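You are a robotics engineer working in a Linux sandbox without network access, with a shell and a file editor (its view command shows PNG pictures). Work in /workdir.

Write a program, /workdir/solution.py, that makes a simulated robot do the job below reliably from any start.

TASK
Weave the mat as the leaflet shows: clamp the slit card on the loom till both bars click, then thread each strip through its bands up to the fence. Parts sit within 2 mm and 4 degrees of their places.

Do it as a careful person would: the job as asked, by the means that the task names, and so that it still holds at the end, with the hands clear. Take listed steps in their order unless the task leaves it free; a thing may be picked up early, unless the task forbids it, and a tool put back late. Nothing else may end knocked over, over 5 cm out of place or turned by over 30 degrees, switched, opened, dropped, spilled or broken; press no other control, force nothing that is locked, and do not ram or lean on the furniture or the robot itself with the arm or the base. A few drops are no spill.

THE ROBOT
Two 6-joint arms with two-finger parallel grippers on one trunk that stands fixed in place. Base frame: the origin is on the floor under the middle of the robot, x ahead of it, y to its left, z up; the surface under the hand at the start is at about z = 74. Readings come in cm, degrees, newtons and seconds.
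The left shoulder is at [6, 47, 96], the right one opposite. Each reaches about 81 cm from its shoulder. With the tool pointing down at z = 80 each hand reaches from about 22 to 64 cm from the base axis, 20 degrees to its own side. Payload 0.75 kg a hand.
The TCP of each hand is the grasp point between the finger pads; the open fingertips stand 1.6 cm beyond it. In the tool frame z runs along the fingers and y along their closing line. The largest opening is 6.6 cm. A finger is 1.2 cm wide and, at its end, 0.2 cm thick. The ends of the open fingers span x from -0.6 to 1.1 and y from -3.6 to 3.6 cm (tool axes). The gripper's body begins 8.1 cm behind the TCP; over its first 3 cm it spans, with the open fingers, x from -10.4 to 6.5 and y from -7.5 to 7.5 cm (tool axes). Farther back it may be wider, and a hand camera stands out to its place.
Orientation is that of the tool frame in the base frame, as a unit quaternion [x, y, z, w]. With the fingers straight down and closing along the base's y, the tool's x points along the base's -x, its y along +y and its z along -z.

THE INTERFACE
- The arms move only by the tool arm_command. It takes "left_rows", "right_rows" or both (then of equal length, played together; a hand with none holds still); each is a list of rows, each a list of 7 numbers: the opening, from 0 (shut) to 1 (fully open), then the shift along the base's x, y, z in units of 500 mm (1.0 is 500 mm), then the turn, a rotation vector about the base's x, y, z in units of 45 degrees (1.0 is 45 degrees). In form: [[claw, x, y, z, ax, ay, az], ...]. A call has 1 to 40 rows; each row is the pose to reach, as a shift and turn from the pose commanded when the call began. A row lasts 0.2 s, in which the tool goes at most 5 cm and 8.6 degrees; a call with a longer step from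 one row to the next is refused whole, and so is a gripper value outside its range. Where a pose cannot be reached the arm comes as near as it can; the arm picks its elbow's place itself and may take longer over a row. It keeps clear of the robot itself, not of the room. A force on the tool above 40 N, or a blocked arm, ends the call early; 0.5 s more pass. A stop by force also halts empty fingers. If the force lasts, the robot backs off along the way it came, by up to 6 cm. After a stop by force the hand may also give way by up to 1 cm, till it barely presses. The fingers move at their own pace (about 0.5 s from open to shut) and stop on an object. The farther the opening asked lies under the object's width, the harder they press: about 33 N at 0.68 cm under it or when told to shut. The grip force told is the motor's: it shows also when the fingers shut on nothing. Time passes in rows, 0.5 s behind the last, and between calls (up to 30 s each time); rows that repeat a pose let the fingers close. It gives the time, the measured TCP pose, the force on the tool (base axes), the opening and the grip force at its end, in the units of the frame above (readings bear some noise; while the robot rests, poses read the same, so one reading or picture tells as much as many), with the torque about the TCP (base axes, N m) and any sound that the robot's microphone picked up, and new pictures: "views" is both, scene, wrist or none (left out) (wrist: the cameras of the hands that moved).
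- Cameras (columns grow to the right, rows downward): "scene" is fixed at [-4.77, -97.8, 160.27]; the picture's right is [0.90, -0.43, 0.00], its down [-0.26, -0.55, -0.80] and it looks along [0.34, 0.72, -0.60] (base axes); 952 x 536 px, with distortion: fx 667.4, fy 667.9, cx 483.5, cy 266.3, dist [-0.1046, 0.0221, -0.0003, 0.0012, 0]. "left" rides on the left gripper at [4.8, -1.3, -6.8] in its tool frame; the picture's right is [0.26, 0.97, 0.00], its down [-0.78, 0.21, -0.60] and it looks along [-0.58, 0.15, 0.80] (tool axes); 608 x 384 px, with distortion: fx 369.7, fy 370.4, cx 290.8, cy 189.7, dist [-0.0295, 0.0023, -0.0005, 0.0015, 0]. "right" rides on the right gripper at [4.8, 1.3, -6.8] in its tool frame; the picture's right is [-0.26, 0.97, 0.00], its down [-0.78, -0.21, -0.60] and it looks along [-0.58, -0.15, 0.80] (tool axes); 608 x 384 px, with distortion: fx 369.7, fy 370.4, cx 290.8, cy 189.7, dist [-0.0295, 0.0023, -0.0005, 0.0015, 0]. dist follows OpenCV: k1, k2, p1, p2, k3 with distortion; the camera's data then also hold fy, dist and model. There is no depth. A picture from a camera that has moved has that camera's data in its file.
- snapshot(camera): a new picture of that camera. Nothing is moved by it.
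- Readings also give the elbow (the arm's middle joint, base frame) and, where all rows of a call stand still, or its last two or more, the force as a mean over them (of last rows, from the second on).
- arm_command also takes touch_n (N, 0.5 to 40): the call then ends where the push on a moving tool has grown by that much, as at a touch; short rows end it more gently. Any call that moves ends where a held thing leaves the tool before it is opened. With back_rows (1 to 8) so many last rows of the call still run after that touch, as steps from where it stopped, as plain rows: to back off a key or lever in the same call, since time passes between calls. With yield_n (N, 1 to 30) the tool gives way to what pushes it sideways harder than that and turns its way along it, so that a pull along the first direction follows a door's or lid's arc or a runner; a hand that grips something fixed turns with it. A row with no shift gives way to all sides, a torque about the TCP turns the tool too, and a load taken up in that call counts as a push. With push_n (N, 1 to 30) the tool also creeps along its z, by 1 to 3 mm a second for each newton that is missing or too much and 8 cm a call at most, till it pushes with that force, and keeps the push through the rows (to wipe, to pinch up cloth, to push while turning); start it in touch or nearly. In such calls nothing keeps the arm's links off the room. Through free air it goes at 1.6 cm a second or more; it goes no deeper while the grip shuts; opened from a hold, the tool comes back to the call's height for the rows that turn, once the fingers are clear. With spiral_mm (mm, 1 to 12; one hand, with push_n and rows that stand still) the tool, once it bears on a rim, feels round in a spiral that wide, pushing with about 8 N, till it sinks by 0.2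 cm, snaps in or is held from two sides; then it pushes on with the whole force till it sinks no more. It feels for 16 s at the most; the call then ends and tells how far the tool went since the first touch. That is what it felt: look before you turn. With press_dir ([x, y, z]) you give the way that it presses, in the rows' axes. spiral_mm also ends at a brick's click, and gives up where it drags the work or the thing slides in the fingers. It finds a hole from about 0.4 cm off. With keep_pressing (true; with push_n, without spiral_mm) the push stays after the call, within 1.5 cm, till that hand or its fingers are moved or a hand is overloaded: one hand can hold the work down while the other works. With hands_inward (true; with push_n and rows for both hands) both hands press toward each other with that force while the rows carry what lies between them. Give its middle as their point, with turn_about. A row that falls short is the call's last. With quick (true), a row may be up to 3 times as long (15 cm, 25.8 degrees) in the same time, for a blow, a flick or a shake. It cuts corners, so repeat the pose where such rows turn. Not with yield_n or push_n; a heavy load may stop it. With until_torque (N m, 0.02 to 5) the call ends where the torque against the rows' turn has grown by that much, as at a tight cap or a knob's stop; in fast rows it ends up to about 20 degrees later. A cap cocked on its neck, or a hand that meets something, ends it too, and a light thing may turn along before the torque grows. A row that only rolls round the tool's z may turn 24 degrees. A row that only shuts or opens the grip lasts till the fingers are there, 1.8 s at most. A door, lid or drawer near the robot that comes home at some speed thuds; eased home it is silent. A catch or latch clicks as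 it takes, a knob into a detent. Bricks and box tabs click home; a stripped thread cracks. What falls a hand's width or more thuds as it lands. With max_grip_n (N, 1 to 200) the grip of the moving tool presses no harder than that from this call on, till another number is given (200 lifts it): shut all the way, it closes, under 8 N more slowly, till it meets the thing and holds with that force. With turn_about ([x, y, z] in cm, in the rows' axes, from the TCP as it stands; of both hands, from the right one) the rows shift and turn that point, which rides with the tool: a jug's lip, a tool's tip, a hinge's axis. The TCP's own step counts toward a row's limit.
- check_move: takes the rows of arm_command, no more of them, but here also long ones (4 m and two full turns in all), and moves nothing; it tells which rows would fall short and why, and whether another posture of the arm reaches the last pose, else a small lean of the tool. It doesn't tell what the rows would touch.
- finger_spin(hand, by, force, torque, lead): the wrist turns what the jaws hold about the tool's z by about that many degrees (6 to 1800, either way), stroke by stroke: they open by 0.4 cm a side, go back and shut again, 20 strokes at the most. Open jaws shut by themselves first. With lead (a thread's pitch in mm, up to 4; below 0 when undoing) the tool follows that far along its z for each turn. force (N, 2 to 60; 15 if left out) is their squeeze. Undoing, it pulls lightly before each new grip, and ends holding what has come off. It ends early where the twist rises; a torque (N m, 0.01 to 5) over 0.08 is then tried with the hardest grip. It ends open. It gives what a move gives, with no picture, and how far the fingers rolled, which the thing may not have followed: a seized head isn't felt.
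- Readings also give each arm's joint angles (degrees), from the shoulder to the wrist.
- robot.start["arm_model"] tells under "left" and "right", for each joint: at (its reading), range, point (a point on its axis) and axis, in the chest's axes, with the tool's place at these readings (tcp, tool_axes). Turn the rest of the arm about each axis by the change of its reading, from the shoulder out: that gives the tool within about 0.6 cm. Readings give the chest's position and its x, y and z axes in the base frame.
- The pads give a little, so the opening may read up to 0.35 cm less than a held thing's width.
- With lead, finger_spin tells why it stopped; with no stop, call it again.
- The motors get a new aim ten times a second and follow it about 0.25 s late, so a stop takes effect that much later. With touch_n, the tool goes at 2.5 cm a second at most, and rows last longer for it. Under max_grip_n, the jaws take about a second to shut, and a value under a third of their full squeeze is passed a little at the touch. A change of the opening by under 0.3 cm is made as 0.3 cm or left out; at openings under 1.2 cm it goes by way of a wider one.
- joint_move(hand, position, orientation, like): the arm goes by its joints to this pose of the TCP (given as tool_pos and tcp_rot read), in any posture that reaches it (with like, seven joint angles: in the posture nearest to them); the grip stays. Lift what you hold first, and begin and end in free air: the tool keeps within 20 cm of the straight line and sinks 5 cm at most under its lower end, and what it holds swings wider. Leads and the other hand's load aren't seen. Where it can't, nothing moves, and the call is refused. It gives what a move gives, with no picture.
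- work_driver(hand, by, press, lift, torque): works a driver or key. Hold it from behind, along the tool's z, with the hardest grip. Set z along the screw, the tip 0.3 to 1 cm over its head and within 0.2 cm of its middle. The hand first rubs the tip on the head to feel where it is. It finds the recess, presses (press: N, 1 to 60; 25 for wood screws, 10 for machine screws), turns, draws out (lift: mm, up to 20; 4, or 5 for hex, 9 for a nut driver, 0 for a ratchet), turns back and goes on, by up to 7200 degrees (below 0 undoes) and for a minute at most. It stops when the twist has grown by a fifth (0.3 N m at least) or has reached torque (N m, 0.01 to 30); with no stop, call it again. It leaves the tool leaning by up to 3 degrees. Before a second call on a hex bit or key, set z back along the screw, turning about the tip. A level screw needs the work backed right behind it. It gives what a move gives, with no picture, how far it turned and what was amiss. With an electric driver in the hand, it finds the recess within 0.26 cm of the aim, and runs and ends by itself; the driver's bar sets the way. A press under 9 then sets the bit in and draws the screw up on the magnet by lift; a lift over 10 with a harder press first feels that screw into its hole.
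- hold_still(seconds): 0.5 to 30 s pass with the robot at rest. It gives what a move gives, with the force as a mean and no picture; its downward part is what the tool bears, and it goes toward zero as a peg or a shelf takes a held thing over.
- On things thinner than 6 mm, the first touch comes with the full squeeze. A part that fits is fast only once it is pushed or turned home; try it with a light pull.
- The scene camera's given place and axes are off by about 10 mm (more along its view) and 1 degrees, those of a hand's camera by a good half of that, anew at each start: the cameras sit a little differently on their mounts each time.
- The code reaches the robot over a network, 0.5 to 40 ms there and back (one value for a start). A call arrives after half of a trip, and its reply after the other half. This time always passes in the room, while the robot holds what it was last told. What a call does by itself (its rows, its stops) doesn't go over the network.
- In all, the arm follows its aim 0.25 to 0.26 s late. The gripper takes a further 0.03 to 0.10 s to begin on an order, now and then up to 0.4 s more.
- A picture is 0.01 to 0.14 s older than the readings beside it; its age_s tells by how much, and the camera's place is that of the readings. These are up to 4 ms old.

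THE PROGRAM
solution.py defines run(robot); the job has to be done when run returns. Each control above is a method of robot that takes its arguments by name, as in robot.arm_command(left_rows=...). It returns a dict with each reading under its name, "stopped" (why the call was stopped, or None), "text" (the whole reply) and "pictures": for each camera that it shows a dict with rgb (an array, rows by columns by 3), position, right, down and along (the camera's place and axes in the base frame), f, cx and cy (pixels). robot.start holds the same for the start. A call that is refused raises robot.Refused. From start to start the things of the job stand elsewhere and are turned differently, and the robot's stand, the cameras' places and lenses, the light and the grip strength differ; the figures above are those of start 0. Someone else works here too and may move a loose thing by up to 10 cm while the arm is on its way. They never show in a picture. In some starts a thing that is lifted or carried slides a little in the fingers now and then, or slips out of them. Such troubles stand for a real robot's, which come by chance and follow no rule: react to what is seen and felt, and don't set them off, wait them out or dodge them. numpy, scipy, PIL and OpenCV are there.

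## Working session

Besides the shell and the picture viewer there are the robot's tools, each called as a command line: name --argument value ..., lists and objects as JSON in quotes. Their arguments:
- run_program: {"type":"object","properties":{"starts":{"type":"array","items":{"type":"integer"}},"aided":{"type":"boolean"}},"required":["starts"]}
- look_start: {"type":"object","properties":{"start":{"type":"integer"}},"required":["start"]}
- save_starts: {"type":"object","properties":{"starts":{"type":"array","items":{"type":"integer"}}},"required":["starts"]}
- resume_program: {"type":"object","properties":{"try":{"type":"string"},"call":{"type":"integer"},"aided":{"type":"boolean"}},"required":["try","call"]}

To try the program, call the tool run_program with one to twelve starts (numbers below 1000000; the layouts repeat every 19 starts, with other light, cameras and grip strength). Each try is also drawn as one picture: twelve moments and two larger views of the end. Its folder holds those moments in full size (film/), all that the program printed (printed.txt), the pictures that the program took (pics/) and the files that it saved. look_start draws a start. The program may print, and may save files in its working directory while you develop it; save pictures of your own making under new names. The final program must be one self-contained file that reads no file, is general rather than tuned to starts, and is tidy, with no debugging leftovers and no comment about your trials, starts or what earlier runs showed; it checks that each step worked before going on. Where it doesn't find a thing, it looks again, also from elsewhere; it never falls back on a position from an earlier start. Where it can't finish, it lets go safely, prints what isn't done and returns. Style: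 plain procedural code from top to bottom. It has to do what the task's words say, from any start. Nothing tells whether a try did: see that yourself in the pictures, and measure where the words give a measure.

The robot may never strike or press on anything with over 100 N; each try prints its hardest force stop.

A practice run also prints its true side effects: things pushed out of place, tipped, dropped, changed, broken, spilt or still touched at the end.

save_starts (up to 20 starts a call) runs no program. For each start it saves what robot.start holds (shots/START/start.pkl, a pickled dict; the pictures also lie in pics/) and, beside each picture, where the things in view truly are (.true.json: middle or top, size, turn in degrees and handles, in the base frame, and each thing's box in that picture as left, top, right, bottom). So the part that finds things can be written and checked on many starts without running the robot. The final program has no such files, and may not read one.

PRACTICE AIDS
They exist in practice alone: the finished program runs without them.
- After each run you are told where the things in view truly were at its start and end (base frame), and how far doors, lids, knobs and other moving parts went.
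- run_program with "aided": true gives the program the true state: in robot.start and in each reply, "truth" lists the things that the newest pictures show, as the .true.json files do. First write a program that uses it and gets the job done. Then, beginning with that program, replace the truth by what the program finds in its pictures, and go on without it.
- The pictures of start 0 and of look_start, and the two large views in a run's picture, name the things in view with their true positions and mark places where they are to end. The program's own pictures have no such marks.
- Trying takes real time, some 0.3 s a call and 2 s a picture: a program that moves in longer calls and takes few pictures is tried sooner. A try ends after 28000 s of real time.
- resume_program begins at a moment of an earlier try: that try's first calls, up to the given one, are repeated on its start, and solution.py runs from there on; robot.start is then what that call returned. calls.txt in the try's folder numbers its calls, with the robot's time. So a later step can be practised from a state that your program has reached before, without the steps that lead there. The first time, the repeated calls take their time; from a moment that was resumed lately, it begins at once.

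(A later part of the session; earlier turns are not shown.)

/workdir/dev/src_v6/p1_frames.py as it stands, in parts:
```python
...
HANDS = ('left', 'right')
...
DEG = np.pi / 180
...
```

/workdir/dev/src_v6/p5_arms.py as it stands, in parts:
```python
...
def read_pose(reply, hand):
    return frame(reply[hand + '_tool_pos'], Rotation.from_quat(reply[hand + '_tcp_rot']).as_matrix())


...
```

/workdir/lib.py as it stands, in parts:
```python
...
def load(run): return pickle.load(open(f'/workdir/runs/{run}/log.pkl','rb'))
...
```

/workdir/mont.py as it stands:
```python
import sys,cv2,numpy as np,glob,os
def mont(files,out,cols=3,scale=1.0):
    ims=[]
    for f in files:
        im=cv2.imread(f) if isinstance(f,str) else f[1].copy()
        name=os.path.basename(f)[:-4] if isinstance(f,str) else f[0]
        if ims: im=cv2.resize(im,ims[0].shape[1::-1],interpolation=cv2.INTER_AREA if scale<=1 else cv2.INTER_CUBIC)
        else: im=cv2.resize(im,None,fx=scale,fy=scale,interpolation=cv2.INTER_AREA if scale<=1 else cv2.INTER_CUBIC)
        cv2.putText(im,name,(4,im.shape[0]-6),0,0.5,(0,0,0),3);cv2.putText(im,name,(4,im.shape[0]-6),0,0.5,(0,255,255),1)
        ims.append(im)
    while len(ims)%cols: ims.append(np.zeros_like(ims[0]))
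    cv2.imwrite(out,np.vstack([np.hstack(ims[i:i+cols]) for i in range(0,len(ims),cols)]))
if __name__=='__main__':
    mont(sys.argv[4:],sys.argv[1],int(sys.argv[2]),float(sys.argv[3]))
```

```bash
cd /workdir; cat src/p9_task.py
```

```text
# ---------------------------------------------------------------- the steps of the job

LANES = {'red': (0, 3), 'blue': (1, 4), 'yellow': (2, 5)}
PARTS = [f'{sort} {number}' for sort in (*LANES, 'bar') for number in (1, 2)] + ['card']
HOVER, ENTRY_Y = 3.2, -8.5


def begin(robot):
    """Starts all estimates, and finds each hand camera's place from the fingers in its picture."""
    ROBOT['robot'] = robot
    for hand in HANDS:
        picture = robot.start['pictures'][hand]
        axes = Rotation.from_matrix(np.transpose([picture['right'], picture['down'], picture['along']])).as_matrix()
        mount = inv(read_pose(robot.start, hand)) @ frame(picture['position'], axes)
        declare(hand + ' base', SHOULDER[hand], [.6, .6, .3, .007, .007, 0])
        declare(hand + ' arm', np.zeros(6), DEG * np.array([.9, .5, .5, 2.5, 2.5, 2.3]), hand + ' base')
        declare(hand + ' camera', mount, [.45, .45, .6, .008, .008, .008], hand)
        CLAW[hand] = 1.
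    take_readings(robot.start)
    for hand in HANDS:
        track(take_view(hand, robot.start), hand, tries=10, share=.85)
        reset_aim(hand)
    declare('loom', shift(48, 0, BOARD_Z + LOOM_HEIGHT), np.ones(6))
    declare('board', shift(z=-LOOM_HEIGHT), np.zeros(6), 'loom')
    MODEL['board'] = build(board_faces(), 5)
    for name in PARTS:
        declare(name, where('board'), np.zeros(6))


def survey():
    """Finds the loom, learns each arm's errors from views of it, and finds the parts."""
    if 'loom' not in MODEL:
        search(take_view('left'), 'loom')
    find('loom')
    for hand in HANDS:
        seen = 0
        for _ in range(8):
            if seen < 4:
                view = take_view(face('loom', hand))
                track(view, hand, tries=10, share=.85)
                seen += track(view, 'loom', tries=6, share=.6)
        if seen < 4:
            raise Trouble(f'the {hand} camera does not make out the loom')
        say(hand, POSE[hand + ' arm'] / DEG, show(inv(SHOULDER[hand]) @ POSE[hand + ' base']), show(where('loom')))  #D
    attach('board', None)
    for spot in spots():
        if not all(name in MODEL for name in PARTS):
            sweep(spot, PARTS)


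def observe(hand, name, points, distance, times=1, **options):
    """Measures a thing against the loom, each time from another viewpoint."""
    points = np.vstack([points, some_points('loom', where('loom'))[::3]])
    for _ in range(times + 3):
        aim_camera(hand, points, distance, **options)
        times -= look(hand, 'loom', name)
        if times == 0:
            return
    raise Trouble(f'the {name} is not to be seen at the loom')


def holding(name, T):
    """The tool's pose when the held thing has pose T on the loom."""
    return where('loom') @ T @ inv(POSE[name])


def way_in_hand(hand, name, ways):
    """The thing's last pose on the loom, along the best way that is open as it really sits in the fingers."""
    last = best_way(hand, name, inv(POSE[name]), ways, obstacles(name, 'loom', 'card'), .4)[1]
    if last is None:
        raise Trouble(f'the {name} sits askew in the fingers')
    return inv(where('loom')) @ last


def holes(name):
    return flat(PEGS if name == 'card' else [(0, -PEG_Y), (0, PEG_Y)], 0)


def on_pegs(name, goal):
    T = where(name, 'loom')
    near = np.linalg.norm((T - goal)[:2, 3]) < .4 and (T[0, 0] if name == 'card' else abs(T[1, 1])) > .997
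    say('on pegs?', name, show(inv(goal) @ T))  #D
    return near and apply(T, holes(name))[:, 2].max() < PEG_HEIGHT - .25


def ways_onto_pegs(name, goal):
    ends = [np.eye(4)] if name == 'card' else [shift(z=.2), shift(z=.2) @ turn('z', np.pi)]
    return sorted([way for end in ends for way in ways_down(name, where('loom') @ goal @ end, 5)], key=lambda way: way[0])


def work_down(hand, name, low):
    """Lowers the held thing with a light push, and wiggles it where it catches on the pegs."""
    last = np.inf
    for _ in range(24):
        above = (where(name, 'loom') - low)[2, 3]
        if above < .15:
            break
        wiggle = RNG.uniform(-1, 1, 6) * [.12, .12, 0, 0, .03, .015] * (last - above < .1)
        glide(hand, holding(name, shift(z=above - .3) @ low @ step(wiggle)), free=False)
        say('down', show(inv(low) @ where(name, 'loom')), FORCE[hand])  #D
        last = above


def lower_onto_pegs(hand, name, goal):
    other, distance = OTHER[hand], 22 if name == 'card' else 16
    low = way_in_hand(hand, name, ways_onto_pegs(name, goal))
    hover, ready = (shift(z=z - low[2, 3]) @ low for z in (HOVER, PEG_HEIGHT + .35))
    say('low: roll', np.arccos(min(1, low[2, 2])) / DEG, 'slack', slack(hand, holding(name, ready)))  #D
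    travel(hand, holding(name, hover))
    for _ in range(4):
        allow_slip(name, .05)
        look(hand, name)
        observe(other, name, some_points(name, where('loom') @ ready), distance, times=2,
                work=[holding(name, ready), holding(name, low)])
        for _ in range(2):
            settle(hand, holding(name, ready), apply(POSE[name], holes(name)), within=.08)
            look(other, name)
        work_down(hand, name, low)
        allow_slip(name, .15)
        if look(other, name) and on_pegs(name, goal):
            break
        glide(hand, holding(name, hover), free=False)
    else:
        raise Trouble(f'the {name} does not go onto the pegs')
    withdraw(hand)
    declare(name, goal, [.15, .15, .25, .03, .05, .02], 'loom')
    observe(other, name, some_points(name, where(name)), distance)


def put_on_pegs(name, goal):
    find(name)
    if not on_pegs(name, goal):
        SOUNDS.clear()
        lower_onto_pegs(fetch(name, ways_onto_pegs(name, goal)), name, goal)
    if not on_pegs(name, goal):
        raise Trouble(f'the {name} has not stayed on the pegs')
    attach(name, 'loom')
    PLACED[name] = goal


def press_bar(name, goal):
    """Presses a bar with shut fingertips, ever harder till it clicks: in its middle, else near its ends."""
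    for y in (0, -3.5, 3.5):
        if any('snap' in sound or 'click' in sound for sound in SOUNDS):
            return
        top, boxes = apply(where(name), [0, y, BAR_HEIGHT]), obstacles(name)
        options = [(hand, frame(top) @ turn('z', heading_to(hand, top)) @ fingertips(lean * DEG))
                   for lean in range(0, 60, 5) for hand in HANDS]
        hand, T = min(options, key=lambda option: strain(*option, 0, boxes))
        if not possible(hand, [T], 0, boxes):
            continue
        set_fingers(hand, 0)
        travel(hand, shift(z=3) @ T)
        if not look(hand, 'card'):
            raise Trouble('the loom has been moved')
        settle(hand, shift(z=.4) @ T, within=.1)
        glide(hand, T, free=False)
        aim, per_newton, heard = AIM[hand], lead_per_newton(hand, [0, 0, -1]), len(SOUNDS)
        for force in range(5, 75, 5):
            play(hand, [aim + force * per_newton] * 2)
            say('press', force, where(hand)[:3, 3] - T[:3, 3], FORCE[hand])  #D
            if len(SOUNDS) > heard or np.linalg.norm(FORCE[hand]) > 33 or np.linalg.norm((where(hand) - T)[:3, 3]) > 1:
                break
        play(hand, [aim])
        glide(hand, shift(z=1) @ T, free=False)
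        withdraw(hand)
        allow_slip('loom', .1)
        for part in (name, 'card'):
            loosen(part, [.05, .05, .15, .01, .01, .005])
    if not any('snap' in sound or 'click' in sound for sound in SOUNDS):
        raise Trouble(f'the {name} has not clicked')


def in_lane(goal, tip, height=0.):
    """A strip's pose on the loom with its tip at that y."""
    return goal @ shift(0, tip - FENCE_Y, height)


def ways_along_lane(name, goal):
    """The fingers take a strip as near to the fence as their reach and the neighbours' tabs allow."""
    rests = [.3, .7, 1.1, 1.5, 1.9, 2.3, 3, 4, 5, 6.5]
    poses = [in_lane(goal, FENCE_Y - rest) for rest in rests] + [in_lane(goal, ENTRY_Y), in_lane(goal, ENTRY_Y, 2)]
    return [(rest / 3, [where('loom') @ T for T in poses[i:]]) for i, rest in enumerate(rests)]


def under_bands(view, name, goal):
    """Whether the raised bands of the lane show white between the stretches where the strip shows."""
    lane = round(goal[0, 3] / LANE_PITCH + 2.5)
    raised = (np.arange(7) + lane) % 2 == 1
    points = apply(where('loom', view['camera']), [(goal[0, 3], 2 * band - 6, .6 if up else .35) for band, up in enumerate(raised)])
    shown = in_sight(view, points) & (cast(scene_in(view, name), points)[0] > .97)
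    tones = tone(lookup(view['rgb'], project(view, points)[None]))[0]
    steps = tones[shown & ~raised, None] - tones[shown & raised]
    say('bands', shown * 1, agreement(steps, unit(tone(COLOURS[kind(name)]) - tone(COLOURS['card']))).max(0, initial=0))  #D
    return steps.size == 0 or agreement(steps, unit(tone(COLOURS[kind(name)]) - tone(COLOURS['card']))).max(0).min() > .4


def slide(hand, name, goal, end, height):
    """Moves the held strip's tip along the lane, making up for the arm's sideways give; tells whether it got there."""
    start, lead = where(name, 'loom')[1, 3] + STRIP_HALF, 0
    for tip in np.linspace(start, end, int(abs(end - start)) + 2)[1:]:
        glide(hand, holding(name, shift(lead) @ in_lane(goal, tip, height)), .7, free=False)
        aside, behind = (in_lane(goal, tip) - where(name, 'loom'))[:2, 3]
        say('slide', tip, (apply(where(name, 'loom'), [(0, 8.2, 0), (0, -8.2, 0)]) - goal[:3, 3]).ravel())  #D
        if behind > .9:
            return False
        lead = np.clip(lead + .4 * aside, -.35, .35)
    return True


def thread(hand, name, goal):
    """Slides the held strip under its bands, and lets it go in the middle of its lane."""
    other = OTHER[hand]
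    last = way_in_hand(hand, name, ways_along_lane(name, goal))
    end, entry = last[1, 3] + STRIP_HALF, in_lane(goal, ENTRY_Y, .3)
    work = [holding(name, T) for T in (entry, in_lane(goal, 0), last)]
    travel(hand, holding(name, in_lane(goal, ENTRY_Y - 1, 1.2)))
    for height in (-.15, -.05, -.25, -.15):
        allow_slip(name, .05)
        look(hand, name)
        observe(other, name, some_points(name, where('loom') @ in_lane(goal, ENTRY_Y + 4)), 17, work=work,
                facing=where('loom')[:3, :3] @ [1, -.6, -1.1])
        settle(hand, holding(name, entry), apply(POSE[name], [(0, -8, 0), (0, 8, 0)]), within=.12, tries=4)
        glide(hand, holding(name, in_lane(goal, ENTRY_Y + .5, height)), free=False)
        through = slide(hand, name, goal, end, height)
        for part in PLACED:
            allow_slip(part, .04)
        if through:
            allow_slip(name, .05)
            loosen(name, [0, 0, 0, .01, 0, .01], shift(0, -STRIP_HALF))
            observe(other, name, some_points(name, where(name)), 16, work=[where(hand)], facing=[0, 0, -1])
            if under_bands(VIEW[other], name, goal):
                break
        slide(hand, name, goal, ENTRY_Y, height)
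        glide(hand, holding(name, in_lane(goal, ENTRY_Y - 1, .8)))
    else:
        raise Trouble(f'the {name} does not go through its bands')
    for _ in range(6):
        say('centre', show(inv(goal) @ where(name, 'loom')))  #D
        if abs((where(name, 'loom') - goal)[0, 3]) < .04:
            break
        glide(hand, holding(name, in_lane(goal, end, -.05)), free=False)
    withdraw(hand)


def push_home(name, goal):
    """Pushes a threaded strip up to the fence with the front corner of the shut fingertips.

    If it lies off the middle of its lane, they then drag its tab sideways.
    """
    hand, boxes = nearer_hand(apply(where('loom'), [0, -30, 0])), obstacles(name)
    x, y, _ = apply(where(name, 'loom'), [0, -STRIP_HALF, 0])
    home, aside = FENCE_Y - 2 * STRIP_HALF, (goal - where(name, 'loom'))[0, 3]
    stations = [where('loom') @ shift(x, along, PLATE_HEIGHT + z) for along, z in ((y - 1, 3), (y - 1, .5), (home, .5))]
    for skew, lean in ((skew * DEG, lean * DEG) for skew in sorted(range(-60, 61, 10), key=abs) for lean in range(30, 55, 5)):
        above, behind, end = poses = [T @ turn('z', np.pi / 2 + skew) @ shift(-.5 * np.cos(lean)) @ fingertips(lean) for T in stations]
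        if possible(hand, poses, 0, boxes, 1.5):
            break
    else:
        raise Trouble(f'the {name} is out of reach')
    say('push', skew / DEG, lean / DEG)  #D
    set_fingers(hand, 0)
    travel(hand, above)
    look(hand)
    settle(hand, behind, within=.12, tries=4)
    glide(hand, end, .3, free=False)
    push = where('loom')[:3, :3] @ [np.clip(20 * aside, -4, 4) * (abs(aside) > .1), 4, 0]
    play(hand, [AIM[hand] + lead_per_newton(hand, push)] * 3)
    say('pushed', (where(hand) - end)[:3, 3], FORCE[hand])  #D
    glide(hand, behind, .5, free=False)
    glide(hand, above)
    set_fingers(hand, 6.6)
    declare(name, goal, np.zeros(6), 'loom')


def is_threaded(name, goal):
    """Whether a strip that has just been found already runs under the bands of this lane."""
    along = length_threaded(name) > 9 and abs((where(name, 'loom') - goal)[0, 3]) < .5
    return along and len(MISHAPS) < 3 and under_bands(take_view(face(name)), name, goal)


def weave(name, goal):
    """Threads a strip unless that is done, and pushes it till it lies at the fence."""
    if PLACED.pop(name, None) is None:
        find(name)
        if not is_threaded(name, goal):
            thread(fetch(name, ways_along_lane(name, goal)), name, goal)
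    for pushes in range(4):
        tip = where(name, 'loom')[1, 3] + STRIP_HALF
        declare(name, in_lane(goal, tip), [.15, .3, .04, .004, .01, .015], 'loom')
        observe(nearer_hand(apply(where('loom'), [0, 30, 0])), name, some_points(name, where(name)), 15, times=1 + (tip > FENCE_Y - .2))
        miss = np.linalg.norm((goal - where(name, 'loom'))[:2, 3])
        say('HOME', pushes, name, show(inv(goal) @ where(name, 'loom')))  #D
        if miss < .12 + .03 * pushes:
            PLACED[name] = goal
            return
        push_home(name, goal)
    raise Trouble(f'the {name} is not at its place')


def persist(action, *arguments):
    """Tries a step till it has worked, with empty hands and a new look at the loom after each mishap."""
    while len(MISHAPS) < 7:
        try:
            if MISHAPS and not ('loom' in MODEL and look(face('loom'), 'loom')):
                find('loom')
            action(*arguments)
            return MISHAPS.clear()
        except (Trouble, ROBOT['robot'].Refused) as trouble:
            print('Mishap:', trouble)
            say('TROUBLE', trouble)  #D
            MISHAPS.append(trouble)
            clear_hands()
    raise Trouble('too many mishaps')


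def easiest(sort, ways, goal):
    """Of the parts of a sort that are left, the one that is most easily taken to this place."""
    left = [name for name in PARTS if kind(name) == sort and name not in PLACED]
    return min(left, key=lambda name: plan_grip(name, ways(name, goal))['cost'] if name in MODEL else np.inf)


def run(robot):
    jobs = [('card', 'on its pegs', np.eye(4), ways_onto_pegs, [put_on_pegs])]
    jobs += [('bar', f'on the {side} pegs', shift(x, 0, STOCK), ways_onto_pegs, [put_on_pegs, press_bar])
             for side, x in (('far', PEG_X), ('near', -PEG_X))]
    jobs += [(colour, f'strip in lane {lane + 1}', shift(lane_x(lane), FENCE_Y - STRIP_HALF, PLATE_HEIGHT), ways_along_lane, [weave])
             for colour in LANES for lane in LANES[colour]]
    begin(robot)
    try:
        persist(survey)
        while jobs:
            sort, _, goal, ways, actions = jobs[0]
            name = easiest(sort, ways, goal)
            say('JOB', name, jobs[0][1])  #D
            for action in actions:
                persist(action, name, goal)
            jobs.pop(0)
        jobs.append(('strips', 'checked again at the fence'))
        for name, goal in list(PLACED.items()):
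            if kind(name) in LANES:
                persist(weave, name, goal)
        print('The mat is woven.')
    except Trouble:
        print('Not done:', '; '.join(f'{sort} {place}' for sort, place, *_ in jobs))
    finally: finish_log()  #D
    clear_hands()
```

```bash
cd /workdir; grep -n "TROUBLE\|JOB\|CLEAR\|TEXT" runs/012_start5/said.txt | head -80
```

```text
21: 152.1 #38 JOB card on its pegs
55: 250.3 #89 JOB bar 2 on the far pegs
89: 330.1 #145 TEXT heard: snap
91: 336.7 #150 JOB bar 1 on the near pegs
126: 436.4 #211 TEXT heard: snap
128: 443.0 #216 JOB red 1 strip in lane 1
175: 571.3 #283 JOB red 2 strip in lane 4
179: 591.3 #287 TEXT right hand out of reach, approached as far as the arm can: row 25 (row 25: the arm would meet the robot's body; short by 0.4 cm and 2.0 degrees)
180: 591.3 #287 TROUBLE the right arm was stopped: out of reach
185: 626.7 #298 TEXT right hand out of reach, approached as far as the arm can: row 28 (row 28: the arm would meet the robot's body; short by 0.4 cm and 2.0 degrees)
186: 626.7 #298 TROUBLE the right arm was stopped: out of reach
188: 647.3 #305 TEXT left hand out of reach, approached as far as the arm can: row 17 (row 17: the arm would meet the robot's body; short by 0.7 cm and 2.0 degrees)
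189: 647.3 #305 TROUBLE the left arm was stopped: out of reach
194: 690.3 #318 TEXT right hand out of reach, approached as far as the arm can: row 26 (row 26: the arm would meet the robot's body; short by 1.4 cm and 6.0 degrees)
195: 690.3 #318 TROUBLE the right arm was stopped: out of reach
200: 722.2 #328 TEXT right hand out of reach, approached as far as the arm can: row 27 (row 27: the arm would meet the robot's body; short by 1.1 cm and 4.0 degrees)
201: 722.2 #328 TROUBLE the right arm was stopped: out of reach
206: 755.1 #339 TEXT right hand out of reach, approached as far as the arm can: row 27 (row 27: the arm would meet the robot's body; short by 1.0 cm and 4.0 degrees)
207: 755.1 #339 TROUBLE the right arm was stopped: out of reach
212: 793.1 #350 TEXT right hand out of reach, approached as far as the arm can: row 26 (row 26: the arm would meet the robot's body; short by 1.3 cm and 5.0 degrees)
213: 793.1 #350 TROUBLE the right arm was stopped: out of reach
```

```bash
cd /workdir; grep -v "slide\|settle" runs/012_start2/said.txt | cut -c1-200 | sed -n 1,140p
```

```text
   1.8 #4 found loom [54.49, -2.66, 77.64, -0.01, -0.01, -2.19] 1.0 723.56
  10.4 #7 surprise loom 93.91 [1.75, 1.69, 0.27] [-0.58, 4.94, 5.21] 0.83
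  10.4 #7 found loom [55.98, -0.76, 77.38, -0.03, 0.05, 0.72] 0.83 1766.83
  17.0 #9 found loom [55.71, -0.43, 77.69, -0.04, -0.11, 0.56] 0.94 2420.6
  17.0 #9 make way right
  52.4 #20 left [0.45, 0.14, -0.31, 1.15, 1.85, -1.79] [0.13, 0.01, -0.01, -0.01, 0.11, -0.0] [55.72, -0.73, 77.71, -0.14, -0.05, 0.47]
  58.7 #22 make way left
  80.9 #29 right [0.58, 0.22, -1.01, 0.67, -3.5, -3.77] [-0.92, -0.07, 0.28, -0.08, 0.59, 0.0] [55.65, -0.52, 77.69, -0.06, -0.08, 0.7]
  83.5 #31 look right () 
  83.5 #31 found red 1 [47.25, -21.94, 74.9, -0.01, -0.0, 2.7] 1.0 427.66
  83.5 #31 found red 2 [56.88, -21.81, 74.9, -0.02, 0.0, 2.76] 1.0 421.12
  83.5 #31 found blue 1 [61.71, -21.77, 74.9, -0.01, 0.01, 0.82] 0.98 417.76
  83.5 #31 found blue 2 [42.38, -22.06, 74.9, 0.0, -0.01, 0.82] 0.95 355.7
  83.5 #31 found yellow 1 [66.52, -21.7, 74.9, -0.01, 0.02, -1.23] 0.99 426.45
  83.5 #31 found yellow 2 [67.52, -34.89, 76.68, 12.95, 9.77, -89.27] 0.71 222.08
 116.3 #33 look right () 
 116.3 #33 found bar 1 [71.4, -21.29, 74.89, 0.0, -0.02, 3.99] 1.0 261.08
 140.1 #35 look right () 
 170.9 #37 look left () 
 170.9 #37 found card [55.35, 20.64, 74.91, 0.06, 0.01, 2.96] 0.87 1845.25
 203.3 #39 look left () 
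 203.3 #39 found bar 2 [70.88, 20.89, 74.9, 0.01, -0.01, -2.03] 1.0 235.07
 203.3 #39 JOB card on its pegs
 208.4 #41 found card [55.28, 20.68, 74.9, -0.14, -0.04, 2.69] 0.91 2276.11
 208.4 #41 on pegs? card [-0.04, 21.01, -2.76, -0.08, 0.03, 1.84]
 208.4 #41 pick card left 0.25 lean 15.0 [-11.12, 0.0] roll 0.0
 217.0 #43 look left ('card',) 
 220.4 #46 look left ('card',) 
 227.7 #53 look left ('card',) 
 227.7 #53 in hand [0.01, -0.1, 0.07, -3.45, 0.03, 0.17] 0.02
 227.7 #53 low: roll 0.0 slack 2.35
 230.5 #55 look left ('card',) 
 236.0 #57 look right ('loom', 'card') 
 242.2 #59 look right ('loom', 'card') 
 248.4 #66 look right ('card',) 
 250.7 #69 look right ('card',) 
 252.0 #70 down [-0.07, -0.01, 0.94, -0.4, -0.14, 0.04] [5.7, -7.9, 0.8]
 253.0 #71 down [0.04, -0.05, 0.93, -0.2, -0.39, -0.11] [-4.5, 4.5, 0.6]
 253.9 #72 down [-0.05, -0.03, 0.59, -0.1, -1.43, -0.11] [9.6, -11.1, -3.3]
 254.8 #73 down [-0.06, -0.01, 0.58, -0.15, -0.37, -0.1] [-8.0, 7.8, 1.0]
 255.8 #74 down [-0.07, -0.09, 0.46, -0.22, -0.07, 0.06] [-8.0, 8.5, 0.6]
 256.7 #75 down [-0.02, -0.01, 0.32, 0.12, -0.08, -0.1] [-7.8, 7.9, 0.9]
 257.6 #76 down [0.01, -0.01, 0.14, -0.0, -0.22, -0.05] [-1.2, 0.7, 4.9]
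 257.6 #77 look right ('card',) 
 257.6 #77 on pegs? card [0.01, -0.03, 0.15, 0.02, -0.2, -0.13]
 262.6 #80 make way left
 274.2 #83 look right ('loom', 'card') 
 274.2 #83 on pegs? card [0.02, 0.03, 0.14, 0.39, 0.2, -0.17]
 274.2 #83 JOB bar 1 on the far pegs
 279.8 #85 found bar 1 [71.49, -21.16, 74.9, 0.01, -0.0, 4.17] 1.0 432.54
 279.8 #85 on pegs? bar 1 [6.93, -21.02, -2.97, 0.08, 0.04, 3.3]
 279.8 #85 TROUBLE no grip takes the bar 1 to its place
 300.0 #93 look right ('loom',) 
 304.3 #95 found bar 1 [71.46, -21.3, 74.9, 0.03, -0.01, -176.03] 1.0 282.14
 304.3 #95 on pegs? bar 1 [6.86, -21.17, -2.97, -0.03, 0.13, -176.93]
 304.3 #95 stopover inf [40.93, 10.54, 74.85, -0.09, 0.09, 137.08]
 304.3 #95 pick bar 1 right 5.23 lean 15.0 [0.0, 5.5] roll 28.0
 325.3 #98 look right ('bar 1',) 
 330.4 #103 look right ('bar 1',) 
 337.6 #109 look right ('bar 1',) 
 337.6 #109 in hand [0.0, -0.08, -0.46, -2.42, -0.13, 0.1] 1.52
 355.7 #115 make way right
 370.4 #120 found bar 1 [40.93, 10.49, 74.9, -0.04, -0.08, -42.72] 1.0 347.76
 370.4 #120 pick bar 1 right 35.22 lean 30.0 [0.0, -5.5] roll 0.0
 370.4 #120 make way left
 384.3 #124 look right ('bar 1',) 
 387.6 #127 look right ('bar 1',) 
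 396.8 #135 look right ('bar 1',) 
 396.8 #135 in hand [-0.05, 0.1, 0.03, 0.19, 0.37, 0.6] 1.52
 396.8 #135 low: roll 28.0 slack 1.44
 401.5 #137 look right ('bar 1',) 
 408.1 #139 look left ('loom', 'bar 1') 
 418.6 #142 look left ('loom', 'bar 1') 
 424.6 #149 look left ('bar 1',) 
 427.5 #153 look left ('bar 1',) 
 428.8 #154 down [0.24, 0.04, 0.58, 0.32, -0.12, -0.11] [-0.6, -0.7, 1.6]
 429.7 #155 down [0.04, 0.05, 0.38, -0.18, -0.08, 0.25] [-6.8, -4.2, 2.6]
 430.7 #156 down [0.19, 0.27, 0.48, 0.42, -0.48, 0.12] [-9.5, -6.5, 3.1]
 431.8 #157 down [0.18, 0.18, 0.44, 0.13, -1.46, -0.64] [11.8, 7.1, -3.4]
 432.9 #158 down [0.23, 0.29, 0.43, 0.23, 0.34, 0.28] [-12.8, -7.8, 1.8]
 433.9 #159 down [0.21, 0.27, 0.41, 0.1, 0.84, 0.39] [-2.4, -1.1, 2.4]
 434.8 #160 down [0.2, 0.27, 0.43, 0.35, 0.89, -0.04] [13.5, 7.7, -1.7]
 435.9 #161 down [0.08, 0.21, 0.43, 0.24, -1.91, 1.1] [9.6, 5.9, -0.1]
 437.1 #162 down [0.18, 0.21, 0.36, 0.04, -0.06, -0.39] [-15.9, -9.3, 5.9]
 438.0 #163 down [0.12, 0.19, 0.4, 0.31, -0.38, 0.29] [-9.1, -5.9, 7.0]
 438.9 #164 down [0.07, 0.23, 0.37, 0.06, -0.64, 1.03] [-16.0, -8.6, 4.7]
 439.9 #165 down [0.24, 0.18, 0.38, 0.39, 0.36, -1.23] [7.1, 4.3, 0.6]
 440.8 #166 down [0.27, 0.23, 0.44, 0.13, 0.12, -0.01] [-14.7, -7.9, 3.4]
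 441.8 #167 down [0.1, 0.28, 0.4, 0.2, 0.75, 0.85] [-10.0, -5.3, 1.9]
 442.8 #168 down [0.17, 0.23, 0.4, 0.29, 0.09, 0.1] [5.4, 2.8, 1.0]
 443.7 #169 down [0.5, 0.44, 0.48, 0.36, 0.29, 0.27] [-12.6, -5.9, 4.2]
 444.8 #170 down [0.13, 0.26, 0.44, 0.49, 0.15, 0.37] [13.2, 8.7, -2.5]
 445.8 #171 down [0.18, 0.21, 0.4, 0.33, -0.16, -0.09] [1.9, 1.9, -1.2]
 446.7 #172 down [0.21, 0.13, 0.41, 0.33, -0.47, -0.67] [10.9, 6.1, -2.1]
 447.6 #173 down [0.27, 0.22, 0.46, 0.13, -0.96, 0.59] [-13.5, -6.6, 3.0]
 448.6 #174 down [0.13, 0.07, 0.39, 0.32, -1.34, -0.76] [12.4, 8.2, -2.4]
 449.7 #175 down [-0.11, 0.12, 0.25, 0.04, -0.15, 0.1] [-11.9, -7.2, 2.4]
 450.6 #176 down [-0.1, 0.05, 0.01, 0.01, -0.13, 0.04] [-12.6, -7.2, 3.9]
 450.6 #177 look left ('bar 1',) 
 450.6 #177 on pegs? bar 1 [0.08, 0.01, 0.71, -0.63, -28.12, -0.17]
 455.8 #180 make way right
 463.8 #183 look left ('loom', 'bar 1') 
 463.8 #183 on pegs? bar 1 [0.1, -0.01, 0.15, 0.56, -0.24, 0.23]
 465.5 #184 make way left
 475.9 #187 look right ('card',) MISSED {'card'}
 475.9 #187 TROUBLE the loom has been moved
 495.4 #197 look right ('loom',) 
 503.6 #200 look right ('card',) MISSED {'card'}
 503.6 #200 TROUBLE the loom has been moved
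 522.0 #209 look right ('loom',) 
 529.9 #212 look right ('card',) MISSED {'card'}
 529.9 #212 TROUBLE the loom has been moved
 549.2 #222 look right ('loom',) 
 562.4 #226 look right ('card',) MISSED {'card'}
 562.4 #226 TROUBLE the loom has been moved
 579.7 #235 look right ('loom',) 
 588.5 #238 look right ('card',) MISSED {'card'}
 588.5 #238 TROUBLE the loom has been moved
 606.5 #247 look right ('loom',) 
 614.4 #250 look right ('card',) MISSED {'card'}
 614.4 #250 TROUBLE the loom has been moved
 633.2 #259 look right ('loom',) 
 641.5 #262 look right ('card',) MISSED {'card'}
 641.5 #262 TROUBLE the loom has been moved
```

```bash
cd /workdir; cat fits.py; cat lib.py; cat runs/012_start2/printed.txt | head -30; sed -n 175,215p runs/012_start5/said.txt | cut -c1-180; grep -n "TEXT\|TROUBLE" runs/012_start8/said.txt
```

```text
import pickle,sys,cv2,numpy as np
sys.path.insert(0,'dev')
from mont import mont
from vis import prepare as prep0
def drawn(e,sc=1.5,marks=True):
    v=prep0(e['picture']); im=cv2.resize(v['rgb'][:,:,::-1].clip(0,255).astype(np.uint8),None,fx=sc,fy=sc,interpolation=cv2.INTER_CUBIC)
    for k,f in enumerate(e['fits']):
        cv2.putText(im,'%s %.2f %d'%(f['name'],f['share'],f['length']),(3,14+14*k),0,.45,(0,255,0) if f['seen'] else (0,0,255),1,cv2.LINE_AA)
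        if f.get('drawn') is None or not marks: continue
        for p,g in zip(*f['drawn']): cv2.circle(im,tuple(np.round(((p+.5)*sc-.5)*8).astype(int).tolist()),8,(255,0,255) if g else (255,255,0),-1,cv2.LINE_AA,3)
    return im
if __name__=='__main__':
    L=[e for e in pickle.load(open(f'runs/{sys.argv[1]}/log.pkl','rb')) if 'picture' in e]
    if len(sys.argv)==2:
        for i,e in enumerate(L): print(i,'#%d'%e['n'],e['camera'],' '.join('%s:%.2f/%d%s'%(f['name'].replace(' ',''),f['share'],f['length'],'' if f['seen'] else '!') for f in e['fits']))
    else:
        ids=eval(sys.argv[2]); cols=int(sys.argv[3]); sc=float(sys.argv[4])
        mont([('%d #%d'%(i,L[i]['n']),drawn(L[i],sc,len(sys.argv)<6)) for i in ids],'my/a.png',cols,1)
import glob,sys
sys.path.insert(0,'dev')
exec(''.join(open(f).read() for f in sorted(glob.glob('/workdir/src/p[0-9]*.py'))))
from mont import mont
np.set_printoptions(precision=2,suppress=True,linewidth=200)
def restore(s):
    for k in('POSE','PARENT','SLOT','JOINTS','GAP','AIM','CLAW','BIAS','BAND'): globals()[k].clear(); globals()[k].update(s[k])
    COV[:]=s['COV']; MODEL.clear()
    for n in s['MODEL']: MODEL[n]=build(finger_faces(GAP[n]),.1) if n in HANDS else build(board_faces(),5) if n=='board' else shape_of(n)
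def load(run): return pickle.load(open(f'/workdir/runs/{run}/log.pkl','rb'))
def pics(run): return [e for e in load(run) if 'picture' in e]
def view_of(e): restore(e['state']); h=e['camera'].split()[0]; DEBUG['reply']={}; DEBUG['log'].clear(); return take_view(h,dict(pictures={h:e['picture']}))
def bgr(v): return np.ascontiguousarray(v['rgb'][:,:,::-1].clip(0,255).astype(np.uint8))

import json
class Stub:
    def __init__(s,n): s.start=pickle.load(open(f'/workdir/shots/{n}/start.pkl','rb')); s.truth=json.load(open(f'/workdir/shots/{n}/pics/000_scene.true.json'))['things']
    def joint_move(s,**k): return s.start
def fresh(n):
    for d in(POSE,PARENT,SLOT,MODEL,JOINTS,GAP,PLACED): d.clear()
    COV[:]=0; DEBUG['log'].clear(); r=Stub(n); begin(r); return r
Mishap: no grip takes the bar 1 to its place
Mishap: the loom has been moved
Mishap: the loom has been moved
Mishap: the loom has been moved
Mishap: the loom has been moved
Mishap: the loom has been moved
Mishap: the loom has been moved
Mishap: the loom has been moved
Not done: bar on the far pegs; bar on the near pegs; red strip in lane 1; red strip in lane 4; blue strip in lane 2; blue strip in lane 5; yellow strip in lane 3; yellow strip in lane 6
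 571.3 #283 JOB red 2 strip in lane 4
 578.9 #285 found red 2 [31.81, 2.8, 74.57, 3.18, -12.97, -13.82] 0.99 737.0
 578.9 #285 pick red 2 right 1.54 lean 35.0 [0.0, -8.12] roll 0.0
 578.9 #285 make way left
 591.3 #287 TEXT right hand out of reach, approached as far as the arm can: row 25 (row 25: the arm would meet the robot's body; short by 0.4 cm and 2.0 degrees)
 591.3 #287 TROUBLE the right arm was stopped: out of reach
 605.2 #293 look left ('loom',) 
 609.1 #295 found red 2 [31.78, 2.8, 74.59, 2.8, -12.98, -14.18] 0.99 635.16
 609.1 #295 pick red 2 right 1.83 lean 25.0 [0.0, -8.12] roll 0.0
 609.1 #295 make way left
 626.7 #298 TEXT right hand out of reach, approached as far as the arm can: row 28 (row 28: the arm would meet the robot's body; short by 0.4 cm and 2.0 degrees)
 626.7 #298 TROUBLE the right arm was stopped: out of reach
 642.4 #304 look left ('loom',) 
 647.3 #305 TEXT left hand out of reach, approached as far as the arm can: row 17 (row 17: the arm would meet the robot's body; short by 0.7 cm and 2.0 degrees)
 647.3 #305 TROUBLE the left arm was stopped: out of reach
 669.3 #313 look left ('loom',) 
 673.5 #315 found red 2 [31.78, 2.82, 74.6, 2.48, -12.99, -14.17] 0.98 876.21
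 673.5 #315 pick red 2 right 1.93 lean 35.0 [0.0, -8.12] roll 0.0
 673.5 #315 make way left
 690.3 #318 TEXT right hand out of reach, approached as far as the arm can: row 26 (row 26: the arm would meet the robot's body; short by 1.4 cm and 6.0 degrees)
 690.3 #318 TROUBLE the right arm was stopped: out of reach
 704.3 #324 look left ('loom',) 
 709.3 #326 found red 2 [31.83, 2.87, 74.57, 2.45, -12.99, -14.12] 0.88 576.27
 709.3 #326 pick red 2 right 2.73 lean 30.0 [0.0, -8.12] roll 0.0
 709.3 #326 make way left
 722.2 #328 TEXT right hand out of reach, approached as far as the arm can: row 27 (row 27: the arm would meet the robot's body; short by 1.1 cm and 4.0 degrees)
 722.2 #328 TROUBLE the right arm was stopped: out of reach
 737.6 #335 look left ('loom',) 
 742.2 #337 found red 2 [31.76, 2.82, 74.61, 2.29, -13.06, -14.27] 0.97 576.09
 742.2 #337 pick red 2 right 2.15 lean 30.0 [0.0, -8.12] roll 0.0
 742.2 #337 make way left
 755.1 #339 TEXT right hand out of reach, approached as far as the arm can: row 27 (row 27: the arm would meet the robot's body; short by 1.0 cm and 4.0 degrees)
 755.1 #339 TROUBLE the right arm was stopped: out of reach
 769.9 #345 look left ('loom',) 
 774.5 #347 found red 2 [31.74, 2.79, 74.65, 2.06, -13.09, -14.33] 0.98 529.3
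 774.5 #347 pick red 2 right 1.98 lean 35.0 [0.0, -8.12] roll 0.0
 774.5 #347 make way left
 793.1 #350 TEXT right hand out of reach, approached as far as the arm can: row 26 (row 26: the arm would meet the robot's body; short by 1.3 cm and 5.0 degrees)
 793.1 #350 TROUBLE the right arm was stopped: out of reach
88: 338.8 #135 TEXT heard: snap
124: 454.1 #200 TEXT heard: snap
267: 834.0 #412 TEXT right hand out of reach, approached as far as the arm can: row 1 (row 1: the arm would meet the robot's body; short by 0.8 cm and 0.0 degrees)
268: 834.0 #412 TROUBLE the right arm was stopped: out of reach
273: 872.6 #428 TEXT right hand out of reach, approached as far as the arm can: row 5 (row 5: the arm would meet the robot's body; short by 0.4 cm and 0.0 degrees)
274: 872.6 #428 TROUBLE the right arm was stopped: out of reach
```

View /workdir/runs/012_start2/film.png

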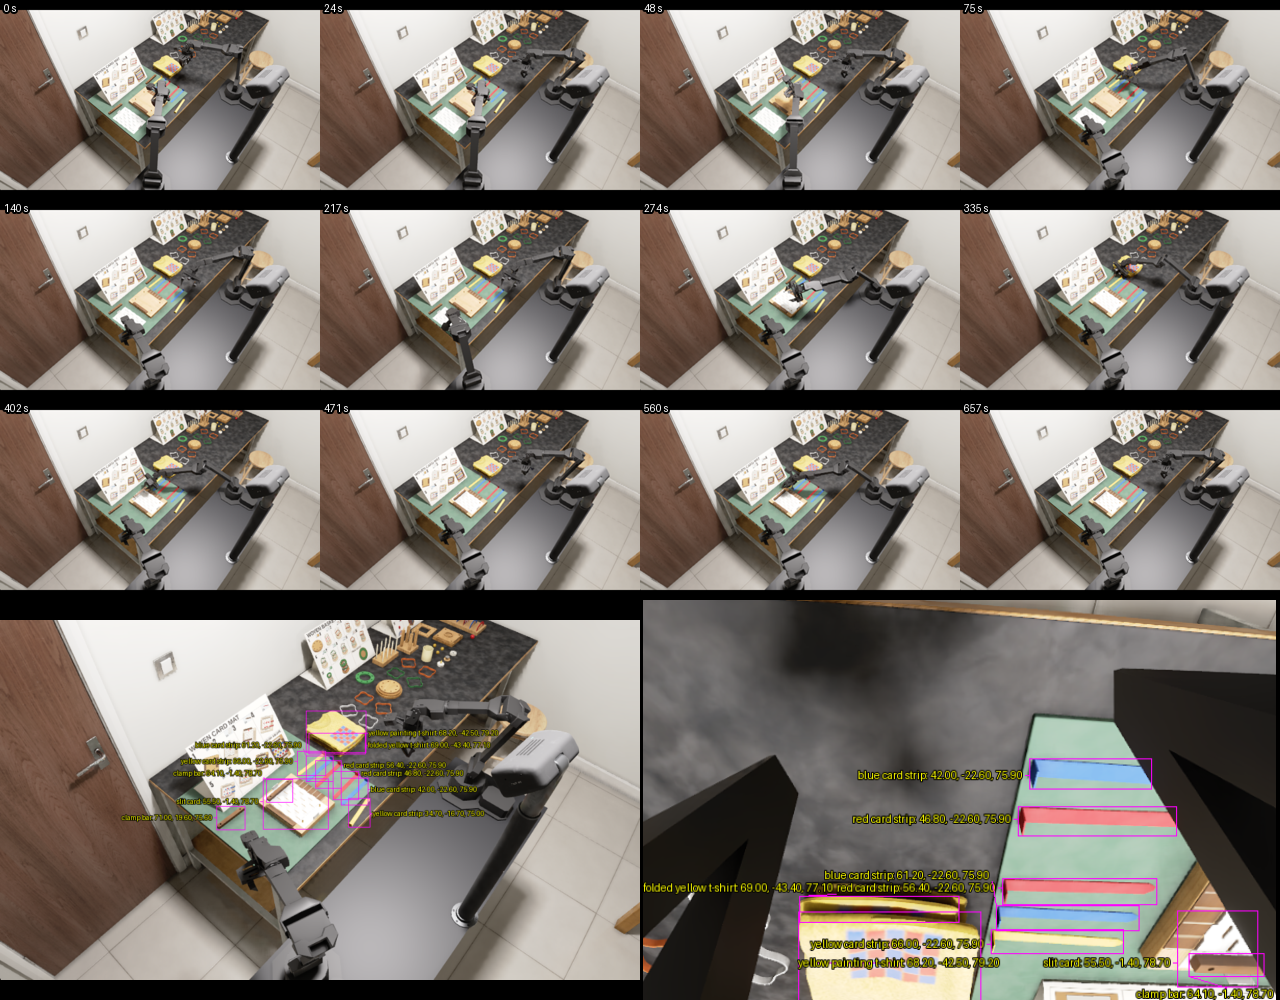

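```bash
cd /workdir; export OPENBLAS_NUM_THREADS=1; python3 fits.py 012_start2 | sed -n 30,50p
```

```text
29 #85 right camera bar1:1.00/432
30 #93 right camera loom:0.82/1754 card:0.95/2204
31 #95 right camera bar1:1.00/282
32 #98 right camera bar1:1.00/238
33 #103 right camera bar1:1.00/250
34 #109 right camera bar1:0.81/210
35 #120 left camera bar1:1.00/347
36 #124 right camera loom:0.49/158! card:1.00/198 bar1:1.00/238
37 #127 right camera loom:0.54/8! bar1:1.00/344
38 #135 right camera loom:0.67/39! card:0.67/265 bar1:1.00/297
39 #137 right camera loom:1.00/172 card:0.98/512 bar1:0.90/276
40 #139 left camera loom:0.81/1065 card:0.94/2686 bar1:0.96/273
41 #142 left camera loom:0.92/1379 card:0.98/2091 bar1:0.88/443
42 #149 left camera loom:0.94/1408 card:0.98/2406 bar1:0.94/763
43 #153 left camera loom:0.96/1332 card:0.99/2417 bar1:0.95/466
44 #177 left camera loom:0.92/1184 card:0.97/2452 bar1:0.94/748
45 #183 left camera loom:0.90/1526 card:0.93/1972 bar1:1.00/410
46 #187 right camera 
47 #197 right camera loom:0.85/1548 card:0.94/1971 bar1:0.80/170
48 #200 right camera 
49 #209 right camera loom:0.76/1850 card:0.95/2534 bar1:0.96/253
```

```bash
cd /workdir; export OPENBLAS_NUM_THREADS=1; python3 fits.py 012_start2 "[45,46,48,50]" 2 1; cat > t12.py <<'E'
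from lib import *
for run,ns in (('012_start5',[287,298,305,318,328,339,350]),('012_start8',[411,412,427,428])):
    L=load(run)
    for e in L:
        if 'r' in e and e['n'] in ns:
            r=e['r']
            print(run,e['n'])
            for h in HANDS:
                print('  ',h,r[h+'_tool_pos'],'q',e['q'][h]/DEG,'aim',e['aim'][h]/DEG,'elbow',r[h+'_elbow'],'z',read_pose(r,h)[:3,2], r[h+'_finger_gap'])
E
python3 t12.py; sed -n 255,280p runs/012_start8/said.txt | cut -c1-160
```

```text
012_start5 287
   left [30.25, 37.23, 98.22] q [-20.04 -16.95  32.92  -2.61  73.09  -0.14] aim [-19.99 -17.8   32.76  -2.55  73.17  -0.13] elbow [3.09, 48.0, 126.39] z [ 0.   -0.05 -1.  ] 6.6
   right [28.82, -8.86, 84.05] q [ 77.89  32.81   9.21 -51.76  65.82 -37.71] aim [ 80.95  38.27   4.47 -60.29  62.96 -47.5 ] elbow [10.51, -26.21, 117.99] z [ 0.68 -0.22 -0.69] 6.57
012_start5 298
   left [30.13, 37.06, 98.28] q [-20.08 -17.05  32.91  -3.13  73.27  -0.15] aim [-19.99 -17.85  32.43  -3.    73.31  -0.66] elbow [3.1, 48.08, 126.39] z [-0.   -0.05 -1.  ] 6.6
   right [28.74, -5.47, 82.49] q [ 77.11  34.5    6.42 -49.96  57.57 -55.18] aim [ 77.65  34.75   4.73 -50.66  57.48 -56.86] elbow [10.89, -25.61, 117.31] z [ 0.64 -0.09 -0.76] 6.57
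012_start5 305
   left [26.06, -4.34, 83.42] q [-82.99  44.27 -13.07  51.19  61.2  149.71] aim [-83.84  44.35 -13.38  52.78  61.14 149.55] elbow [9.1, 22.0, 113.3] z [ 0.69 -0.04 -0.72] 6.6
   right [29.53, -38.48, 97.64] q [ 22.27 -17.78  34.81  -3.08  73.55   3.32] aim [ 22.28 -18.24  34.37  -3.11  73.48   3.33] elbow [2.8, -48.31, 126.4] z [ 0.01 -0.05 -1.  ] 6.57
012_start5 318
   left [30.25, 37.1, 98.27] q [-20.21 -17.01  32.89  -2.71  72.98  -0.42] aim [-20.02 -17.83  32.65  -3.02  73.19  -0.63] elbow [3.09, 48.11, 126.4] z [ 0.   -0.05 -1.  ] 6.6
   right [28.73, -8.52, 84.11] q [ 78.31  33.33   8.44 -52.15  66.46 -38.98] aim [ 81.11  38.42   3.69 -59.71  64.07 -48.24] elbow [10.4, -25.99, 117.79] z [ 0.69 -0.22 -0.69] 6.57
012_start5 328
   left [30.18, 37.16, 98.36] q [-20.18 -17.31  32.98  -2.68  73.07  -0.31] aim [-20.04 -17.9   32.4   -2.76  73.23  -0.18] elbow [3.02, 48.1, 126.41] z [ 0.01 -0.05 -1.  ] 6.6
   right [28.8, -7.03, 83.36] q [ 77.74  34.02   7.08 -51.01  62.66 -46.49] aim [ 79.42  36.64   3.97 -55.34  60.82 -52.59] elbow [10.59, -25.81, 117.49] z [ 0.67 -0.17 -0.72] 6.57
012_start5 339
   left [30.29, 37.14, 98.32] q [-20.16 -16.84  32.65  -2.68  73.27  -0.67] aim [-19.96 -17.84  31.91  -2.9   73.22  -0.23] elbow [3.21, 48.0, 126.4] z [ 0.   -0.05 -1.  ] 6.6
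   right [28.61, -6.91, 83.41] q [ 78.05  33.99   7.1  -51.15  62.7  -46.77] aim [ 79.55  36.62   3.9  -55.2   61.17 -52.61] elbow [10.49, -25.8, 117.6] z [ 0.67 -0.16 -0.72] 6.57
012_start5 350
   left [30.13, 37.13, 98.2] q [-20.   -16.88  32.9   -3.04  73.36  -0.33] aim [-19.9  -17.8   32.75  -3.04  73.22  -0.62] elbow [3.2, 47.99, 126.4] z [-0.01 -0.05 -1.  ] 6.6
   right [28.61, -8.33, 84.07] q [ 78.52  33.91   7.48 -51.67  67.36 -39.96] aim [ 81.23  38.51   3.3  -59.39  64.71 -48.66] elbow [10.29, -25.72, 117.6] z [ 0.69 -0.23 -0.68] 6.57
012_start8 411
   left [43.23, -2.01, 86.78] q [ -53.43   41.37  -21.96    2.9    43.96 -116.31] aim [ -53.64   39.59  -22.13    3.31   43.4  -116.71] elbow [20.49, 27.51, 114.6] z [ 0.3  -0.34 -0.89] 6.6
   right [30.56, -33.71, 78.26] q [ 40.82  10.57  55.94 -57.72  20.8  -63.23] aim [ 40.01  11.93  56.48 -61.44  18.87 -59.39] elbow [14.6, -39.6, 124.4] z [ 0.35 -0.1  -0.93] 1.32
012_start8 412
   left [43.23, -2.01, 86.79] q [ -53.43   41.36  -21.96    2.9    43.96 -116.31] aim [ -53.64   39.59  -22.13    3.31   43.4  -116.71] elbow [20.49, 27.51, 114.6] z [ 0.3  -0.34 -0.89] 6.6
   right [30.56, -33.72, 78.25] q [ 40.81  10.58  55.95 -57.72  20.8  -63.23] aim [ 39.97  16.4   56.01 -75.48  16.96 -44.78] elbow [14.6, -39.6, 124.4] z [ 0.35 -0.1  -0.93] 1.32
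012_start8 427
   left [57.53, 8.78, 92.91] q [ -25.1    46.86  -35.66  -47.4    60.12 -130.71] aim [ -25.28   46.19  -36.73  -47.51   60.17 -131.2 ] elbow [29.52, 36.01, 112.21] z [ 0.07 -0.74 -0.67] 6.6
   right [30.68, -33.65, 82.93] q [ 40.53  -0.07  54.63 -38.39  28.4  -84.2 ] aim [ 40.47  -1.19  54.74 -38.    28.15 -84.71] elbow [10.52, -43.18, 126.01] z [ 0.35 -0.09 -0.93] 1.29
012_start8 428
   left [57.52, 8.76, 92.93] q [ -25.12   46.87  -35.69  -47.41   60.13 -130.72] aim [ -25.28   46.19  -36.73  -47.51   60.17 -131.2 ] elbow [29.52, 36.01, 112.21] z [ 0.07 -0.74 -0.67] 6.6
   right [30.59, -33.5, 78.59] q [ 40.52   9.48  56.48 -58.21  19.67 -62.72] aim [ 40.44  10.36  56.76 -61.45  18.99 -59.23] elbow [14.2, -40.0, 124.6] z [ 0.35 -0.07 -0.93] 1.29
 787.6 #389 pushed [0.24, -0.13, 0.03] [-5.9, -8.6, 2.0]
 798.2 #394 look left ('loom', 'blue 1') 
 798.2 #394 make way right
 806.3 #397 look left ('loom', 'blue 1') 
 806.3 #397 HOME 1 blue 1 [-0.02, -0.03, -0.03, -0.02, 0.06, 0.1]
 806.3 #397 JOB blue 2 strip in lane 5
 813.3 #399 found blue 2 [34.35, -25.72, 74.55, 3.64, 0.41, -21.19] 0.96 720.78
 813.3 #399 pick blue 2 right 1.24 lean 20.0 [0.0, -8.12] roll 0.0
 824.3 #402 look right ('blue 2',) 
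 827.5 #404 settle right 1 [-0.01, -0.1, 0.09]
 827.5 #405 look right ('blue 2',) 
 833.2 #411 settle right 6 [-0.1, -0.22, 0.22]
 834.0 #412 TEXT right hand out of reach, approached as far as the arm can: row 1 (row 1: the arm would meet the robot's body; short by 0.8 cm and 0.0 degrees)
 834.0 #412 TROUBLE the right arm was stopped: out of reach
 858.1 #421 look left ('loom',) 
 865.3 #424 found blue 2 [34.52, -25.66, 74.85, 5.58, -0.24, -22.64] 0.93 751.78
 865.3 #424 pick blue 2 right 1.32 lean 20.0 [0.0, -8.12] roll 0.0
 869.4 #426 look right ('blue 2',) 
 872.6 #428 TEXT right hand out of reach, approached as far as the arm can: row 5 (row 5: the arm would meet the robot's body; short by 0.4 cm and 0.0 degrees)
 872.6 #428 TROUBLE the right arm was stopped: out of reach
 899.0 #438 look left ('loom',) 
 906.6 #441 found blue 2 [34.56, -25.41, 74.89, 0.03, -0.01, -20.68] 0.92 697.66
 906.6 #441 pick blue 2 right 1.56 lean 25.0 [0.0, -8.12] roll 0.0
 917.4 #444 look right ('blue 2',) MISSED {'blue 2'}
 921.6 #447 settle right 2 [-0.02, 0.03, 0.03]
 921.6 #448 look right ('blue 2',) 
```

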